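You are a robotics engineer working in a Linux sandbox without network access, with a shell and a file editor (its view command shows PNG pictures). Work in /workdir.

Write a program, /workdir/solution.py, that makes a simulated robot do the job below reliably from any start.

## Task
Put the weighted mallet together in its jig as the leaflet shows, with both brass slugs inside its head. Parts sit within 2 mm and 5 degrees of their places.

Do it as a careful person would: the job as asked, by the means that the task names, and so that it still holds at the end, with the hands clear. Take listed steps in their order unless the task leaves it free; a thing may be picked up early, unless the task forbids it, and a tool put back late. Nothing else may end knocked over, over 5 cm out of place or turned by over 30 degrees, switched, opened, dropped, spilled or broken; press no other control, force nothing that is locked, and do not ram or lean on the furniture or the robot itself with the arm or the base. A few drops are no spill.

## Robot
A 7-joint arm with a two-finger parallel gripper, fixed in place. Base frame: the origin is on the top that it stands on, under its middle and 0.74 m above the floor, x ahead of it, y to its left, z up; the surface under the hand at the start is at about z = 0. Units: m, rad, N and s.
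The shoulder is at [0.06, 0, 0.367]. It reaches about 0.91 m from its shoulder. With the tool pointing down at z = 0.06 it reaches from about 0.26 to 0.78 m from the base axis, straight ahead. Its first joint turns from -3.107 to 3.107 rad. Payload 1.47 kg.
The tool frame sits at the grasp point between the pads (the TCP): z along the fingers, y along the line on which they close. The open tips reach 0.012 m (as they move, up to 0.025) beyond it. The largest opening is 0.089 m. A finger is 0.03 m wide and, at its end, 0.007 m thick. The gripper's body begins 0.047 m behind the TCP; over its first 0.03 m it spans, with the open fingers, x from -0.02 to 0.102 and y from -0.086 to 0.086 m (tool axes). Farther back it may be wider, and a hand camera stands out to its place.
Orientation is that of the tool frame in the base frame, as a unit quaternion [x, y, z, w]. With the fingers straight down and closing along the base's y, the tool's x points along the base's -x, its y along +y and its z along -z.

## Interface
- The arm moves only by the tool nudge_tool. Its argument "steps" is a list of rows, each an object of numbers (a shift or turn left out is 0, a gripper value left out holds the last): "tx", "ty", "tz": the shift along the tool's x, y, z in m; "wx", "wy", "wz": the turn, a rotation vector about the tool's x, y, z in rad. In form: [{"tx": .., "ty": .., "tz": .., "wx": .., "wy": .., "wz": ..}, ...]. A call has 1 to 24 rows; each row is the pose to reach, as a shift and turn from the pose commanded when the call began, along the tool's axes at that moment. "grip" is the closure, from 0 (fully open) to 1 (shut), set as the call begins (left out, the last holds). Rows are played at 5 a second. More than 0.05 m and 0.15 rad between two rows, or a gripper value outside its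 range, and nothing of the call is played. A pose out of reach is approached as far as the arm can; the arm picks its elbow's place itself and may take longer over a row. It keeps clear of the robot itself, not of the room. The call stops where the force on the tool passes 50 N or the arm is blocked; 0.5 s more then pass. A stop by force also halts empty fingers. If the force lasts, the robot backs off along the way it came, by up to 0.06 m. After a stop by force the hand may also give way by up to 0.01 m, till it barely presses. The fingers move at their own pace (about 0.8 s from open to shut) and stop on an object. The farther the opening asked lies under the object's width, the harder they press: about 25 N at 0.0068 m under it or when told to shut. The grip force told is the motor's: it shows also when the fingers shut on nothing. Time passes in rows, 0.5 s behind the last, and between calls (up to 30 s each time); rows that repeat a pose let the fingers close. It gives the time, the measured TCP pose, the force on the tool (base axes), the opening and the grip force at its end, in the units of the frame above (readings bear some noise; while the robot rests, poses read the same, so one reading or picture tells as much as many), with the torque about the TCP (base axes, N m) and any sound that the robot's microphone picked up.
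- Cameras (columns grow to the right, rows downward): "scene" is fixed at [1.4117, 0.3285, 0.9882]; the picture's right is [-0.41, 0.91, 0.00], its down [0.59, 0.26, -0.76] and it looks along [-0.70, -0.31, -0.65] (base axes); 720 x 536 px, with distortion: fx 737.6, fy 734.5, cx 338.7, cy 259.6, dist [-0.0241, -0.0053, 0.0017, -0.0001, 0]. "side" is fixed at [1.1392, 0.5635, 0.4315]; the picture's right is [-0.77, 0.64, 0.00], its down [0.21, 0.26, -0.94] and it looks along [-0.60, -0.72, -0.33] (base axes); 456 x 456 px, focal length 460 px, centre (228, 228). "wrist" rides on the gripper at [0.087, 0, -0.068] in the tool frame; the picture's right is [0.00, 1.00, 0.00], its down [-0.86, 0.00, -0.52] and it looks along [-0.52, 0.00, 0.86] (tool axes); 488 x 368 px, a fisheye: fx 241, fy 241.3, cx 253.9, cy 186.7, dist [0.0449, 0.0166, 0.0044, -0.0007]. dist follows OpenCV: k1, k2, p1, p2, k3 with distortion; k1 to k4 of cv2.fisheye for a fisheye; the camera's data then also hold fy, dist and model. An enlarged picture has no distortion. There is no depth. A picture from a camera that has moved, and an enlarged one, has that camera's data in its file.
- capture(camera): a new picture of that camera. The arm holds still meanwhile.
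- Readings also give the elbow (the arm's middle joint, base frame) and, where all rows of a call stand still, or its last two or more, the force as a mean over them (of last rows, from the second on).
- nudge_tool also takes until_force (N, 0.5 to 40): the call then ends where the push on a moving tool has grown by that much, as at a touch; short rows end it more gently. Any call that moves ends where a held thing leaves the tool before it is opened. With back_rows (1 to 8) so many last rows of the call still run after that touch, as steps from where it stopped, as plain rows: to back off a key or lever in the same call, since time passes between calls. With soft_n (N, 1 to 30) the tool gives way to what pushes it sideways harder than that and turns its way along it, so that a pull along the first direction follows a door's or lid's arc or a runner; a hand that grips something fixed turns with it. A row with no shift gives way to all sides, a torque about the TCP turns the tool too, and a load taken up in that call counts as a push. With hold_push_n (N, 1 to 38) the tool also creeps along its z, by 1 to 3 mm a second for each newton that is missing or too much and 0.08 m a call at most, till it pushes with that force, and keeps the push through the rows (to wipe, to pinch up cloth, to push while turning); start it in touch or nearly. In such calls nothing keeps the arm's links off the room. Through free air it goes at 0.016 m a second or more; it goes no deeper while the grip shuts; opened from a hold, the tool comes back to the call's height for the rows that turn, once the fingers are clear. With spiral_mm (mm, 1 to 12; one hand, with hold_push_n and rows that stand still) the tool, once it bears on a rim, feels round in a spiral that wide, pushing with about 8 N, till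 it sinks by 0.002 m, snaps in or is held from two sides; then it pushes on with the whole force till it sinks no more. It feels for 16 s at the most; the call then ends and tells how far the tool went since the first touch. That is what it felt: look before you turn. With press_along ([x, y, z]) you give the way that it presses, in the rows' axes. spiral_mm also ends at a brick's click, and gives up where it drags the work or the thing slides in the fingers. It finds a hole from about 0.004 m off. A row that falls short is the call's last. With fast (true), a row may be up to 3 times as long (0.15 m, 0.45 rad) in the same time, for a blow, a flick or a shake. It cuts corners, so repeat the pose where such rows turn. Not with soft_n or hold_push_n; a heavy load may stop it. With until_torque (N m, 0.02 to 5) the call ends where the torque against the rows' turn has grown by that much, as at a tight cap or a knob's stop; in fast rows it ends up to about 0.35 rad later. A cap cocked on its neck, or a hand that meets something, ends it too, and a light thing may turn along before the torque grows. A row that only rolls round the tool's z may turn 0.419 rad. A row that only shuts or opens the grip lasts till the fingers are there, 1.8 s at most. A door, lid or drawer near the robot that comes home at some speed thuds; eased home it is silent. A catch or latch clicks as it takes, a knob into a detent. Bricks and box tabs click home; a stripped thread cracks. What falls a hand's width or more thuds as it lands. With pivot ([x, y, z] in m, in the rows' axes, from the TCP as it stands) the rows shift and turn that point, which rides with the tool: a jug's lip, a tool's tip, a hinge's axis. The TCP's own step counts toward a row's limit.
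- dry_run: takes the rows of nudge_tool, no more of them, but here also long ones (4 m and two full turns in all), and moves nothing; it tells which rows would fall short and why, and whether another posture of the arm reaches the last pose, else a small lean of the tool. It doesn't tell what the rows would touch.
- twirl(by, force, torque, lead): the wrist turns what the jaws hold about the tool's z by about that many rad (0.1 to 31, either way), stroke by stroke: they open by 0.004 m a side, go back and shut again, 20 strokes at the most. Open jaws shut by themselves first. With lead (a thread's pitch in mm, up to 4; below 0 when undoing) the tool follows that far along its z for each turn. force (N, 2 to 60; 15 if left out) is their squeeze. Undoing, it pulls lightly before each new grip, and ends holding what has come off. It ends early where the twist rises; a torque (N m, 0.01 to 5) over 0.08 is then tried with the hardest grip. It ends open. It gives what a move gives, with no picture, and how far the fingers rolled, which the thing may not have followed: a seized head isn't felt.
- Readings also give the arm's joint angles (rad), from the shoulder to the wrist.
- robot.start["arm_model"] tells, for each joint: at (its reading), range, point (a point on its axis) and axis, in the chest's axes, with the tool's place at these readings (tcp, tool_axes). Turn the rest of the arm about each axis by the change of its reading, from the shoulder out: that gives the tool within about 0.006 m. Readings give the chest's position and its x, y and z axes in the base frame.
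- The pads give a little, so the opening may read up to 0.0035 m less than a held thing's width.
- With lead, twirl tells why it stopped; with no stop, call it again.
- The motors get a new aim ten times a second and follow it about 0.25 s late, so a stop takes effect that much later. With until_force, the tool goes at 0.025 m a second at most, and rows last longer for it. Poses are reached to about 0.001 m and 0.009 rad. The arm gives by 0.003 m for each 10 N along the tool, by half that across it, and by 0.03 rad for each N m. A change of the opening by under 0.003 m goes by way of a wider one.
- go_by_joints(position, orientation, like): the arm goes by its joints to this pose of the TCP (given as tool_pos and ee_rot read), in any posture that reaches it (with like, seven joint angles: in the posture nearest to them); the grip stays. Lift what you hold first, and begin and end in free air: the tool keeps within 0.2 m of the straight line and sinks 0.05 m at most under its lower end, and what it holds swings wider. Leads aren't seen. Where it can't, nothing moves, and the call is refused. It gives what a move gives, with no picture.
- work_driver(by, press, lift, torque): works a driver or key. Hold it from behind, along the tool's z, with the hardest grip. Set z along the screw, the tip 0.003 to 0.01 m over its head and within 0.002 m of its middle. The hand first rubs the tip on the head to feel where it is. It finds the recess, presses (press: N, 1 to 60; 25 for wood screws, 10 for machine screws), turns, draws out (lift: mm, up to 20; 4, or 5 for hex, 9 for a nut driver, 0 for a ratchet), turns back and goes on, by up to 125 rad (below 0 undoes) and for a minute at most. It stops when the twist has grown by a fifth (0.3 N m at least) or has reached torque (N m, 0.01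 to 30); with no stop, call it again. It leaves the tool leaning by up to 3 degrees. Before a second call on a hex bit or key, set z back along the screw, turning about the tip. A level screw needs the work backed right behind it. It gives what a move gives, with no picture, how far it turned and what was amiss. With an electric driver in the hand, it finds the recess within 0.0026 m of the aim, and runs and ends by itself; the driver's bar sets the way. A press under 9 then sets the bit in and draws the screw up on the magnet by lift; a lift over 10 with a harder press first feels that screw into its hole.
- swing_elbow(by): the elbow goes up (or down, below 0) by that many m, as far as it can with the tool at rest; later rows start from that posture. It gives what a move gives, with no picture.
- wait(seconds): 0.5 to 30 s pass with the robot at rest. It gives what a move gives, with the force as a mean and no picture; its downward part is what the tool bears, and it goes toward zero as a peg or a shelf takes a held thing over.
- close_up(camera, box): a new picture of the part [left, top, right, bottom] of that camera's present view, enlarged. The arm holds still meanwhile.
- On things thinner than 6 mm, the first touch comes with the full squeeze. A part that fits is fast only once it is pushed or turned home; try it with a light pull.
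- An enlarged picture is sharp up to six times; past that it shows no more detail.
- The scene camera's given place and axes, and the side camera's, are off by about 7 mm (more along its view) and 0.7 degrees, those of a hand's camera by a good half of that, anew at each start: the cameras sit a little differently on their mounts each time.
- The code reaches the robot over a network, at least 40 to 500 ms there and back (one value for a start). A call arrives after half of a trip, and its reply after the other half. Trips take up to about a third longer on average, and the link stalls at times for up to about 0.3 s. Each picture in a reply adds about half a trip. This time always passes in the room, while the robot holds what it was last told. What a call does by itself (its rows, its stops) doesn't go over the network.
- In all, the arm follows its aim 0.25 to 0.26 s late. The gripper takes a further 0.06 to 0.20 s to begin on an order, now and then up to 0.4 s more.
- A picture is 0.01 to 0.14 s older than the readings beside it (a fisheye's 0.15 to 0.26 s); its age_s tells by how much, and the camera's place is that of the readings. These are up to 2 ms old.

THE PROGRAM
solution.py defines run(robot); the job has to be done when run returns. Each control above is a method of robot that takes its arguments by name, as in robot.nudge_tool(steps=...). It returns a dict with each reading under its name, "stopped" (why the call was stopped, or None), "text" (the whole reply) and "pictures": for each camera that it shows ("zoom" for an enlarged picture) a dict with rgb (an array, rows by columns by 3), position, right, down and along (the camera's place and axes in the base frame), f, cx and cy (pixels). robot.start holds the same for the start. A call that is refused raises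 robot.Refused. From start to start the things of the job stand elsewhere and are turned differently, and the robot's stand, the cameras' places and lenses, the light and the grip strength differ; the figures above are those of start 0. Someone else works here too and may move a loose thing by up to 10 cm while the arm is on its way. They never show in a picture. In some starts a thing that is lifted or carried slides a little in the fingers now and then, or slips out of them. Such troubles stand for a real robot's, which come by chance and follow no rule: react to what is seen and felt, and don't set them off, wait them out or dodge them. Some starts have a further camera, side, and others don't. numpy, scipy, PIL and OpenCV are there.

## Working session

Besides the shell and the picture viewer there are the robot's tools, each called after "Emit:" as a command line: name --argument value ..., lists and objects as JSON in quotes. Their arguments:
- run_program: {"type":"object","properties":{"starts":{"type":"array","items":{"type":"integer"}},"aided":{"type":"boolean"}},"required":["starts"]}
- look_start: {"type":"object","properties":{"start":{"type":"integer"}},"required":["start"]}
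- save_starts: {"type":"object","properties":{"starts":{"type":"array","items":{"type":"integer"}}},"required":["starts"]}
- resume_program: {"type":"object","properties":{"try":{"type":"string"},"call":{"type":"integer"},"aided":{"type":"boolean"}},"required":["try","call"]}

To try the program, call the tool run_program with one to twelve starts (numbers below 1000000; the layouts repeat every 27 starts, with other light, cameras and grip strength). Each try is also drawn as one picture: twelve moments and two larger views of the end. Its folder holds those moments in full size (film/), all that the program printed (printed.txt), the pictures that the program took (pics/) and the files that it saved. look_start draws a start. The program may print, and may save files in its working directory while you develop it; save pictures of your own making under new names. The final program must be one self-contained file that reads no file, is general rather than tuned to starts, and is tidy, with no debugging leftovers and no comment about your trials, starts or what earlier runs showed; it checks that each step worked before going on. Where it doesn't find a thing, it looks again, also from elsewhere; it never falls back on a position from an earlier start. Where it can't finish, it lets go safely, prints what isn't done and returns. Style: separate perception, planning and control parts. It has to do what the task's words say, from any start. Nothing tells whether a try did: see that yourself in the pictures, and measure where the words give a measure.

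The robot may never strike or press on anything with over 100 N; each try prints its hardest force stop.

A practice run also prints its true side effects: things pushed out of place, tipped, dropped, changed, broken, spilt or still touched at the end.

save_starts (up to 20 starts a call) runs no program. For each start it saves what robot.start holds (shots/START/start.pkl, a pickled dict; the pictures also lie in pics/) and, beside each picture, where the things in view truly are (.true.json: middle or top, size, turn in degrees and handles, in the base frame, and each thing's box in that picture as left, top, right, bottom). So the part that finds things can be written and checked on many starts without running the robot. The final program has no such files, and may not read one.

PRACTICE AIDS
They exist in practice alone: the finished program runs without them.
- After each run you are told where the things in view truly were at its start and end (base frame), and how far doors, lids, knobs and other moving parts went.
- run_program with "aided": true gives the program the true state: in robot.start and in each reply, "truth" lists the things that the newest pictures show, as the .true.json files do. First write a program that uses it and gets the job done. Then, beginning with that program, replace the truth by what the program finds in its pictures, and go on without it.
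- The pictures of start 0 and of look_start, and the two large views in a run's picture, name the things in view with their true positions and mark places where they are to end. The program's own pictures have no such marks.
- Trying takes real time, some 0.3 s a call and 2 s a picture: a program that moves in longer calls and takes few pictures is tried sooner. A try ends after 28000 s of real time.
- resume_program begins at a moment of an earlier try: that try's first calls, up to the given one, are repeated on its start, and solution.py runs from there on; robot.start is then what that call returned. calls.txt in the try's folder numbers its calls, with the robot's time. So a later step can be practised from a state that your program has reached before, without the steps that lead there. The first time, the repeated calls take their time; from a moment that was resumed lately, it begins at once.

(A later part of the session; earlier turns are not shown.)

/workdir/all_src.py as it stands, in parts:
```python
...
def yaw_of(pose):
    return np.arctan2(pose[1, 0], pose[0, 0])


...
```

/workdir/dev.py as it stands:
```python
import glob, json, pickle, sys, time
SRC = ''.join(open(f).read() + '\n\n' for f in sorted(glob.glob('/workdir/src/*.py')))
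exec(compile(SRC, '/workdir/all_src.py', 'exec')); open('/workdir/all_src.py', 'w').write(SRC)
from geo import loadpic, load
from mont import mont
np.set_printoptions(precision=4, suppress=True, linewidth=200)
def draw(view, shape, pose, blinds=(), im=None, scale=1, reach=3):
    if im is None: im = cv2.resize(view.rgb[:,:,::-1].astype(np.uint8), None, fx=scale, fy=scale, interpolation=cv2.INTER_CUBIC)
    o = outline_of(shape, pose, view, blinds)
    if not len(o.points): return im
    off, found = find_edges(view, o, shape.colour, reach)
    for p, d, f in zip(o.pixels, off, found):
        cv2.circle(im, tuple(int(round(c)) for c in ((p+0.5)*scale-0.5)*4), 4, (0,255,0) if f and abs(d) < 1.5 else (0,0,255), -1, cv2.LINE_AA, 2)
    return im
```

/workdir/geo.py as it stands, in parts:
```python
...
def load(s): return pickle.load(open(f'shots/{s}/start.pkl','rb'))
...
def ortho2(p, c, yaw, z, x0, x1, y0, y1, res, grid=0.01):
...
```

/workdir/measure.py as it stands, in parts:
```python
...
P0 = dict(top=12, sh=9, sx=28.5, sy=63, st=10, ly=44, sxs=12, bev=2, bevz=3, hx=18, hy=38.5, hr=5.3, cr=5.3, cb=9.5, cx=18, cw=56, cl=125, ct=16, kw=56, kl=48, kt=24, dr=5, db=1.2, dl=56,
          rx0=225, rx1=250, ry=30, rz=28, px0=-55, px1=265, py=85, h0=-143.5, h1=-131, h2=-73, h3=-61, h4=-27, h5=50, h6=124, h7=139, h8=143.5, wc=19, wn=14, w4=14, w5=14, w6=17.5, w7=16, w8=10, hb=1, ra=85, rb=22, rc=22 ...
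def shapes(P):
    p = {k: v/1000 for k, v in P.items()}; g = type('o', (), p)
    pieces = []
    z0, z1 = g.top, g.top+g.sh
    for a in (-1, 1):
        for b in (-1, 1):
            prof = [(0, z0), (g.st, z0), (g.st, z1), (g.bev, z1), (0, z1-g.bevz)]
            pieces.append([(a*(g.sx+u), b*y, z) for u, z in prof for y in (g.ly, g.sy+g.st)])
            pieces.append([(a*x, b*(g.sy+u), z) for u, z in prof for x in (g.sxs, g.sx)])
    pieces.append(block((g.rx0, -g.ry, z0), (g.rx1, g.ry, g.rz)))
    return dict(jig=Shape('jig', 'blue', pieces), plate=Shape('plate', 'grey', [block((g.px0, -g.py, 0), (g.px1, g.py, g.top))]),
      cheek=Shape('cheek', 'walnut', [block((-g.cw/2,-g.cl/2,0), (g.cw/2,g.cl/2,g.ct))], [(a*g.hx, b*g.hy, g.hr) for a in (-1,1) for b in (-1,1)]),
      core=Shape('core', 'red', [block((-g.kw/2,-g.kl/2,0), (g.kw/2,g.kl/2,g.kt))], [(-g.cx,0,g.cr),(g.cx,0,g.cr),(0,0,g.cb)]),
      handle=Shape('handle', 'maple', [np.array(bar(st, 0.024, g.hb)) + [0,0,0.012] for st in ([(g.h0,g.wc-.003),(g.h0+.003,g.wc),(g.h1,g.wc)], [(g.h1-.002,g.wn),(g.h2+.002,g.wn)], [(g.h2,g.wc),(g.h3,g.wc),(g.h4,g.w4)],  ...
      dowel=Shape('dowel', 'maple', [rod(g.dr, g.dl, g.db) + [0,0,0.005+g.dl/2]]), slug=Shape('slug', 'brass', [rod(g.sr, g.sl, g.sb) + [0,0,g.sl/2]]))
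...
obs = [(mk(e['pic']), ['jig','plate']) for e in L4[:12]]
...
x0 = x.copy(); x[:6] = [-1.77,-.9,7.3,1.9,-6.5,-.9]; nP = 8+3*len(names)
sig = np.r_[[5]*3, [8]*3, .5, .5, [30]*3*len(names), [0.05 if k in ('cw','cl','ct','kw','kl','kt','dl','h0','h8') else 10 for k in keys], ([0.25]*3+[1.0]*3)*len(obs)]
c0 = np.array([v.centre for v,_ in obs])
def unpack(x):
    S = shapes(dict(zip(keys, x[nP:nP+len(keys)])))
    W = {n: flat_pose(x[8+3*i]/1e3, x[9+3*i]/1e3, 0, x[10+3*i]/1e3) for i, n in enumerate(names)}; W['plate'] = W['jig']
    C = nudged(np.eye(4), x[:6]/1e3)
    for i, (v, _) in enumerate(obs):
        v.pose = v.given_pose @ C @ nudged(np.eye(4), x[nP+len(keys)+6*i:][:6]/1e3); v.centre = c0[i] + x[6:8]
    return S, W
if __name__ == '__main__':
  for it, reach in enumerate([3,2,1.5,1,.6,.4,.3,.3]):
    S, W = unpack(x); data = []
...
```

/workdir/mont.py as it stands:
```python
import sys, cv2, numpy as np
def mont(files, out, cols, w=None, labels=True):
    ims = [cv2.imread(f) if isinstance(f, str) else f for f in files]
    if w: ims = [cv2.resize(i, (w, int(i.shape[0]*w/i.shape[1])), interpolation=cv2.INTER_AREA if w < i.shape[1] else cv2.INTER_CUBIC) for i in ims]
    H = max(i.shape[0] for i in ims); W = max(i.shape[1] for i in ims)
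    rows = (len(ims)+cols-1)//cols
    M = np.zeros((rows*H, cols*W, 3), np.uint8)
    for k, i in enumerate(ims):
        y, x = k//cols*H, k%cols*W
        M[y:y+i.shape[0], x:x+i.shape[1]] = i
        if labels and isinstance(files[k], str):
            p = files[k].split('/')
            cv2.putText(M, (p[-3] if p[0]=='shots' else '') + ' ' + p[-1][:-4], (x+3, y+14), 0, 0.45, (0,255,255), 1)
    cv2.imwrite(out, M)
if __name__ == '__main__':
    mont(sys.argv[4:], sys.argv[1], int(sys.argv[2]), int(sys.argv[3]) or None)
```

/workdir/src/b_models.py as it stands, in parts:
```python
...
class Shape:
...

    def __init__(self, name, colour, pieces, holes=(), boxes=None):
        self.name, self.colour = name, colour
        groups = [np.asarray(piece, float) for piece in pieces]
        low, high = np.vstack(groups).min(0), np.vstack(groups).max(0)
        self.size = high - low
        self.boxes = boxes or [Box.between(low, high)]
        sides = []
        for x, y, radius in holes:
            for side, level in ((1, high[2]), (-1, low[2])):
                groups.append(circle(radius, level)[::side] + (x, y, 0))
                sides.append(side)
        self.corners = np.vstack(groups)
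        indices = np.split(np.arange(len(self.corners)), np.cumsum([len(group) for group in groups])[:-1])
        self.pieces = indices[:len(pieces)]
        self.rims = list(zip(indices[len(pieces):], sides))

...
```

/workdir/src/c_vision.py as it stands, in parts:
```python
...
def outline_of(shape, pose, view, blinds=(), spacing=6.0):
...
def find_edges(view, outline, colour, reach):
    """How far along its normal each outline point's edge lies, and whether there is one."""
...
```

View /workdir/v/a.png

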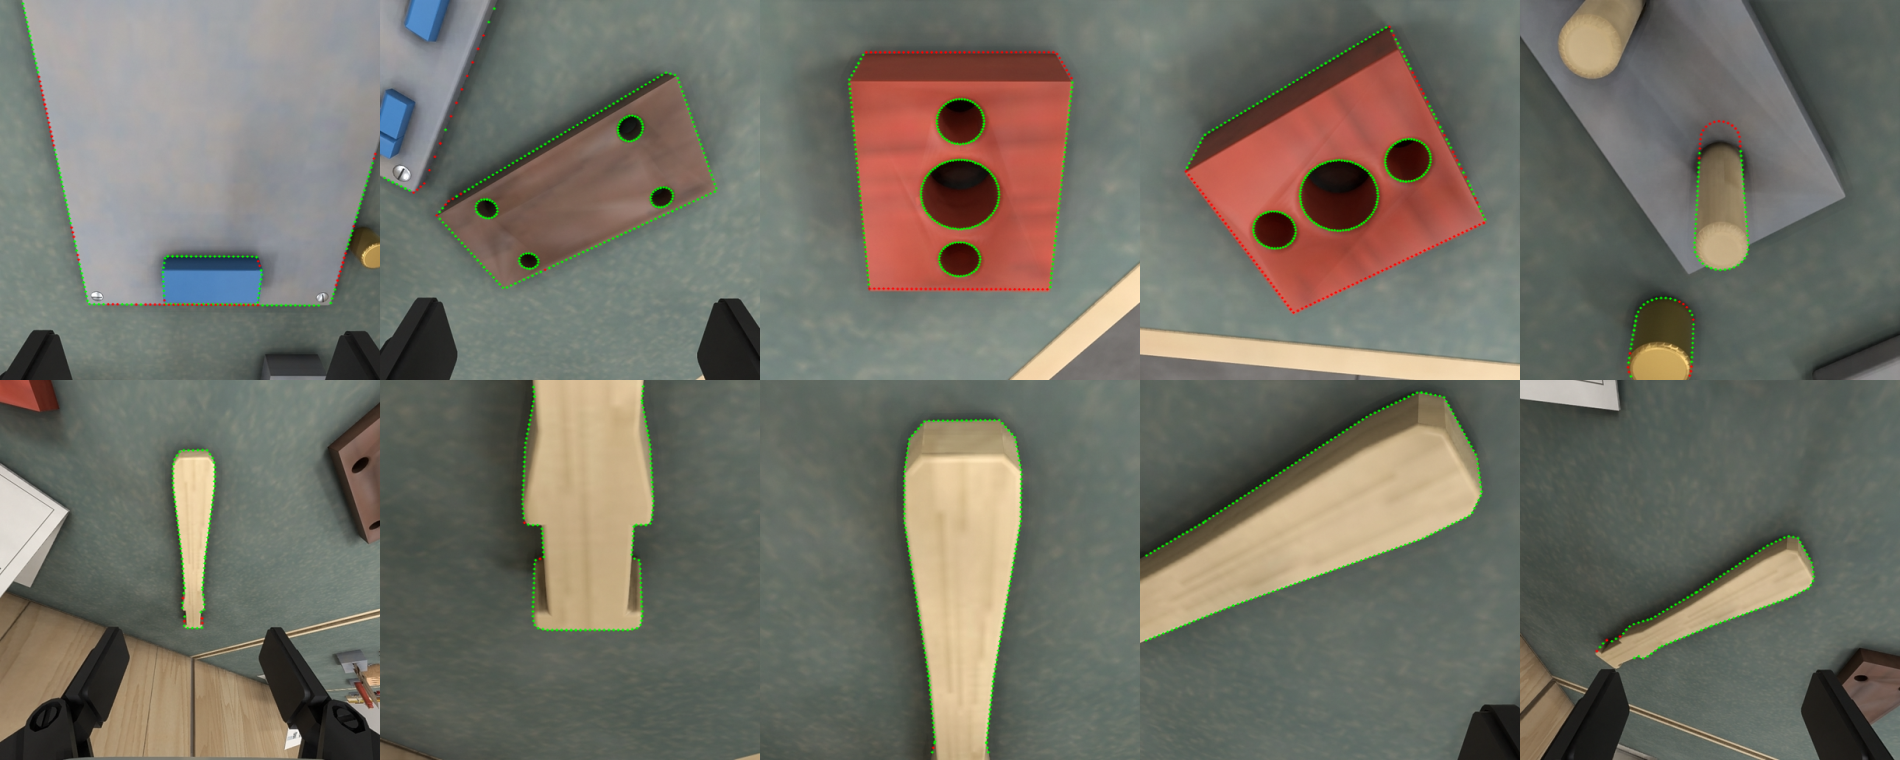

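View /workdir/v/b.png

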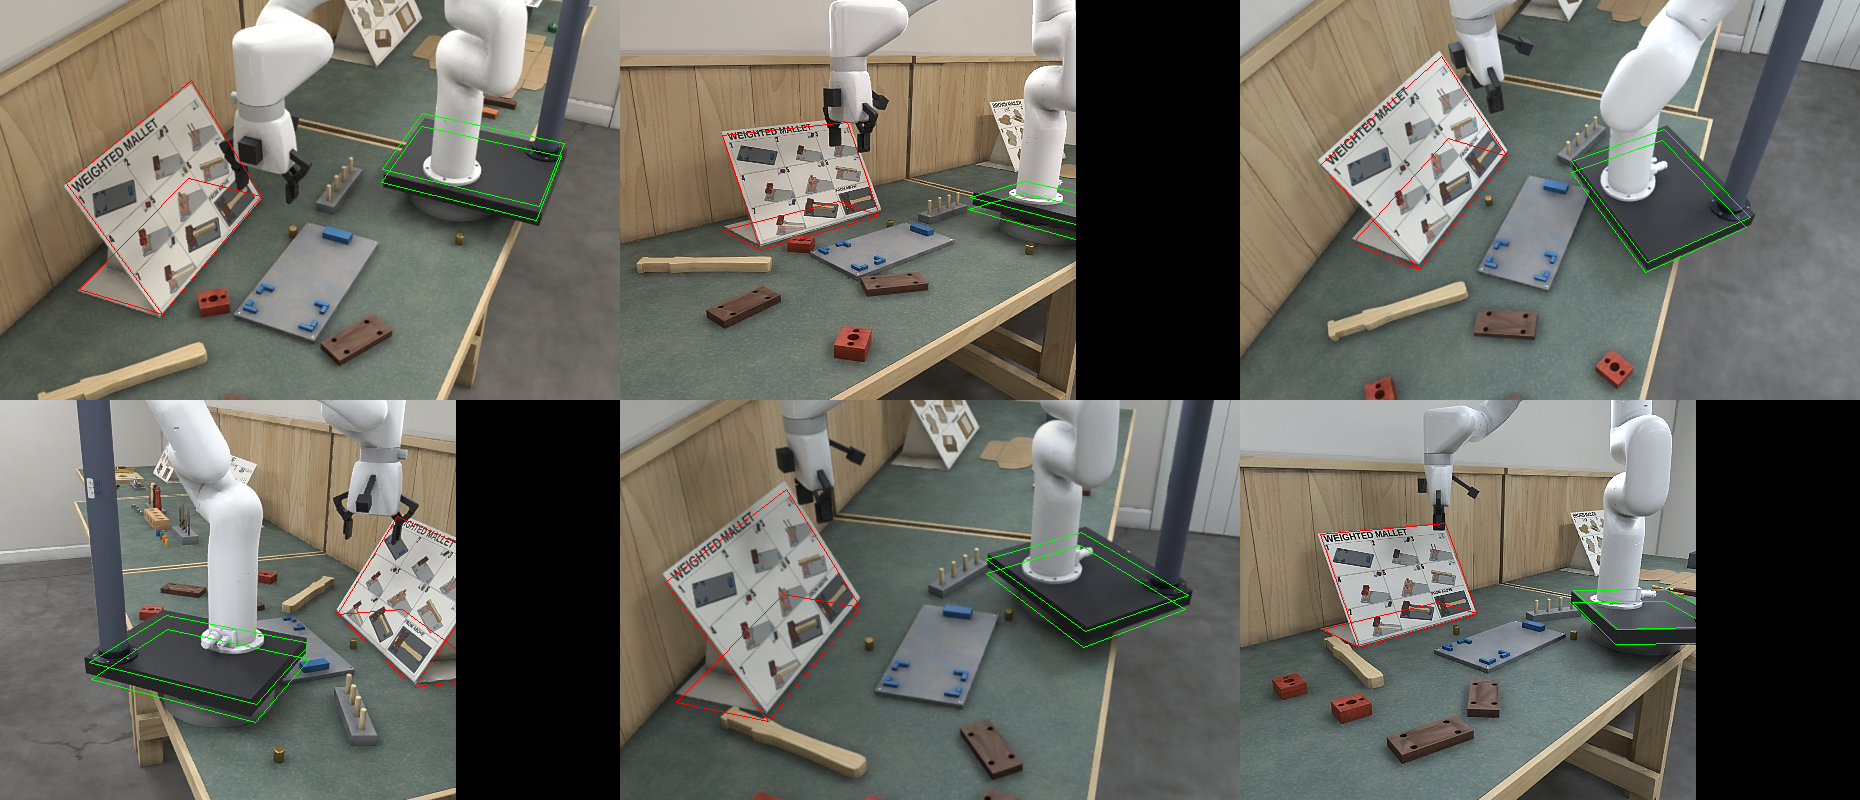

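```bash
cd /workdir && sed -i "s/0.05 if k in ('cw','cl','ct','kw','kl','kt','dl','h0','h8')/0.05 if k in ('cl','ct','kt','dl','h0','h8')/; s/\[3,2,1.5,1,.6,.4,.3,.3\]/[3,2,1.5,1,1,1,.6,.6]/" measure.py && sed -i 's/\[(-g.cx,0,g.cr),(g.cx,0,g.cr),(0,0,g.cb)\]/[(g.ox-g.cx,g.oy,g.cr),(g.ox+g.cx,g.oy,g.cr),(g.ox,g.oy,g.cb)]/; s/ra=85, rb=22, rc=22/ox=0, oy=0/' measure.py && python3 measure.py | head -3; python3 - <<'EOF'
from measure import *
x = pickle.load(open('v/x.pkl','rb')); S, W = unpack(x)
ims=[]
for i in (32,33,34):
    v = obs[i][0]; o = outline_of(S['core'], W['core'], v); off, f = find_edges(v, o, 'red', 6)
    k = ~o.is_rim
    print(np.round(off[k][::6],1), f[k].mean())
    ims.append(draw(v, S['core'], W['core'], scale=1.3))
mont(ims, 'v/a.png', 3)
EOF
```

```text
median px 0.18554181446212867 mount [-1.6275 -1.0309  7.2489  1.4808 -7.1179 -0.875  -0.0916 -0.1266]
{'jig': [520.42, -174.4, 3141.2], 'handle': [789.95, -347.93, 2445.89], 'cheek': [536.07, -21.63, 1083.93], 'core': [736.6, 88.92, -2496.5], 'dowel': [172.85, -245.26, -0.55], 'slug': [216.83, -289.35, 3.54]}
{'top': 11.81, 'sh': 8.35, 'sx': 28.69, 'sy': 63.24, 'st': 9.65, 'ly': 45.2, 'sxs': 12.65, 'bev': 1.99, 'bevz': 2.62, 'hx': 18.45, 'hy': 38.45, 'hr': 5.3, 'cr': 5.29, 'cb': 9.39, 'cx': 18.47, 'cw': 55.97, 'cl': 124.99, 'ct': 15.98, 'kw': 56.05, 'kl': 47.89, 'kt': 23.98, 'dr': 5.0, 'db': 0.85, 'dl': 56.0, 'rx0': 225.29, 'rx1': 249.12, 'ry': 28.87, 'rz': 29.98, 'px0': -54.37, 'px1': 264.49, 'py': 84.41, 'h0': -143.5, 'h1': -132.06, 'h2': -72.79, 'h3': -61.85, 'h4': -27.34, 'h5': 48.24, 'h6': 123.35, 'h7': 138.5, 'h8': 143.5, 'wc': 18.98, 'wn': 13.84, 'w4': 13.39, 'w5': 13.93, 'w6': 17.39, 'w7': 15.99, 'w8': 10.94, 'hb': 1.55, 'ox': 0.49, 'oy': 0.12, 'sr': 8.75, 'sb': 0.76, 'sl': 23.19}
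[ 0.  -0.1  0.   0.  -0.   0.  -0.  -0.   0.6  0.2  0.4  0.4  0.5  0.4  0.2 -0.2  0.  -0.2 -0.1  0.3  0.7  0.7  0.4 -0.  -0.1 -0.1  0.1 -0.  -0.   0.  -1.1] 1.0
[ 1.3  1.2  1.3  1.3  1.5  1.6  1.5  1.7 -0.2 -0.2 -0.2 -0.2 -0.2 -0.3 -1.3 -1.1 -0.3 -0.4 -0.3 -0.3 -0.3 -0.3 -0.3 -5.9  1.2 -1.6 -1.7  0.9  0.6 -1.7  0. ] 0.9945945945945946
[-1.8  0.4  0.6  0.3  0.2  0.   0.9  1.   4.1  4.   4.2  4.2  4.3  4.3  4.2  0.  -0.   0.1  0.1  0.  -0.1 -0.2 -3.9 -4.6 -4.4 -4.9 -5.  -5.  -5.  -4.9 -3. ] 1.0
```

```bash
cd /workdir && python3 - <<'EOF'
from measure import *
from geo import ortho2
x = pickle.load(open('v/x.pkl','rb')); S, W = unpack(x)
def fix(v):
    q = dict(v.picture); q['position'] = v.pose[:3,3]; q['right'], q['down'], q['along'] = v.pose[:3,:3].T; return q
ims=[ortho2(fix(obs[i][0]), W['core'][:2,3], yaw_of(W['core'])/DEG, 0.024, -0.04, 0.04, -0.03, 0.03, 0.000125, 0.004) for i in (32,33,34)]
mont(ims, 'v/a.png', 3)
EOF
```

```text
(no output)
```

View /workdir/v/a.png

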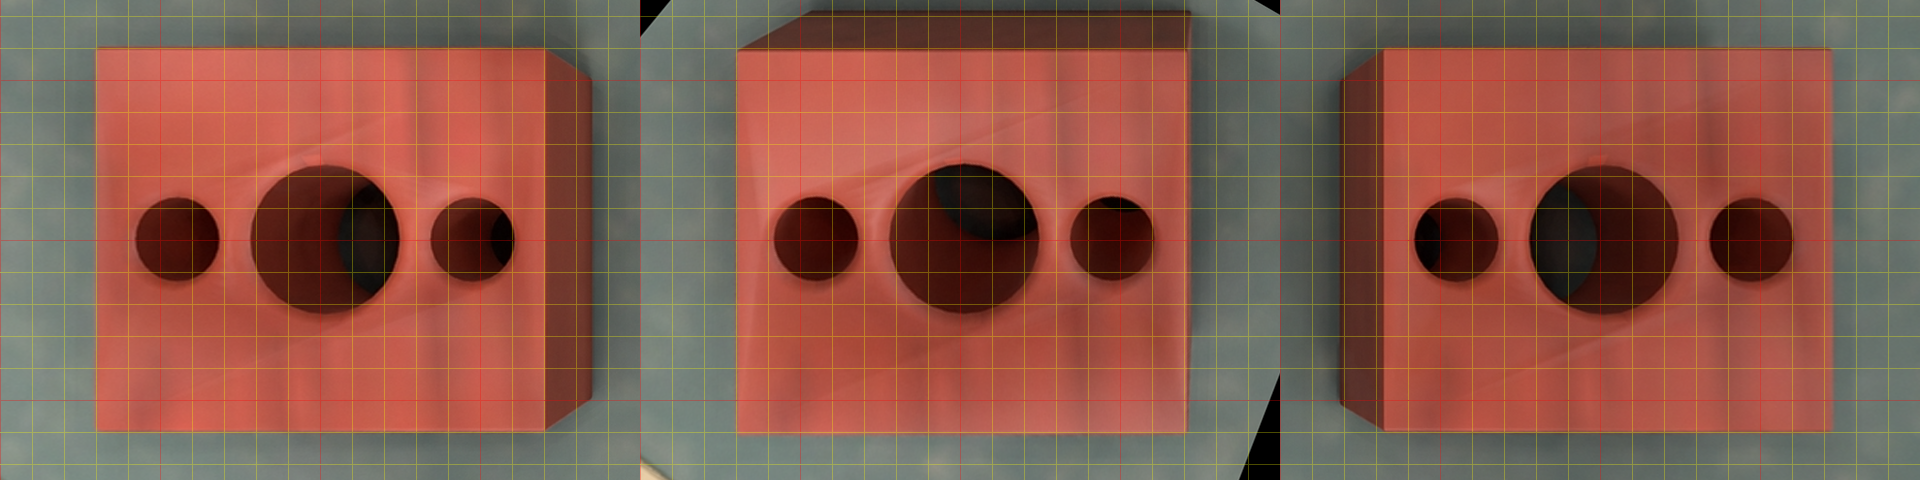

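```bash
cd /workdir && python3 - <<'EOF'
s = open('src/b_models.py').read()
s = s.replace("holes=(), boxes=None):", "holes=(), boxes=None, countersink=0.0008):").replace("((1, high[2]), (-1, low[2]))", "((1, high[2] - countersink), (-1, low[2] + countersink))")
open('src/b_models.py','w').write(s)
s = open('measure.py').read()
s = s.replace("[(g.ox-g.cx,g.oy,g.cr),(g.ox+g.cx,g.oy,g.cr),(g.ox,g.oy,g.cb)]", "[(-g.cx,0,g.cr),(g.cx,0,g.cr),(0,0,g.cb)], None, g.ox").replace("for a in (-1,1) for b in (-1,1)]),", "for a in (-1,1) for b in (-1,1)], None, g.oy),").replace("ox=0, oy=0", "ox=0.8, oy=0.8")
open('measure.py','w').write(s)
EOF
python3 measure.py
```

```text
median px 0.1633929558102297 mount [-1.6857 -1.3916  7.3391  0.5555 -6.7914 -0.4371 -0.0866 -0.1271]
{'jig': [520.4, -174.41, 3140.98], 'handle': [789.86, -347.93, 2446.01], 'cheek': [536.0, -21.58, 1083.75], 'core': [736.26, 88.59, -2496.56], 'dowel': [172.84, -245.26, 0.23], 'slug': [216.89, -289.43, 3.69]}
{'top': 11.39, 'sh': 8.38, 'sx': 28.73, 'sy': 63.33, 'st': 9.65, 'ly': 45.26, 'sxs': 12.67, 'bev': 1.97, 'bevz': 2.57, 'hx': 18.56, 'hy': 38.67, 'hr': 5.33, 'cr': 5.32, 'cb': 9.44, 'cx': 18.58, 'cw': 55.92, 'cl': 124.97, 'ct': 15.99, 'kw': 55.99, 'kl': 47.85, 'kt': 24.02, 'dr': 5.01, 'db': 1.32, 'dl': 56.0, 'rx0': 225.33, 'rx1': 249.24, 'ry': 28.94, 'rz': 29.46, 'px0': -54.47, 'px1': 264.58, 'py': 84.51, 'h0': -143.5, 'h1': -132.0, 'h2': -72.7, 'h3': -61.78, 'h4': -27.31, 'h5': 48.05, 'h6': 123.42, 'h7': 138.51, 'h8': 143.5, 'wc': 18.97, 'wn': 13.83, 'w4': 13.38, 'w5': 13.9, 'w6': 17.36, 'w7': 15.96, 'w8': 10.91, 'hb': 1.56, 'ox': 1.1, 'oy': 1.1, 'sr': 8.77, 'sb': 0.32, 'sl': 22.36}
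per view [0.2206 0.1441 0.1481 0.4511 0.6701 0.3925]
```

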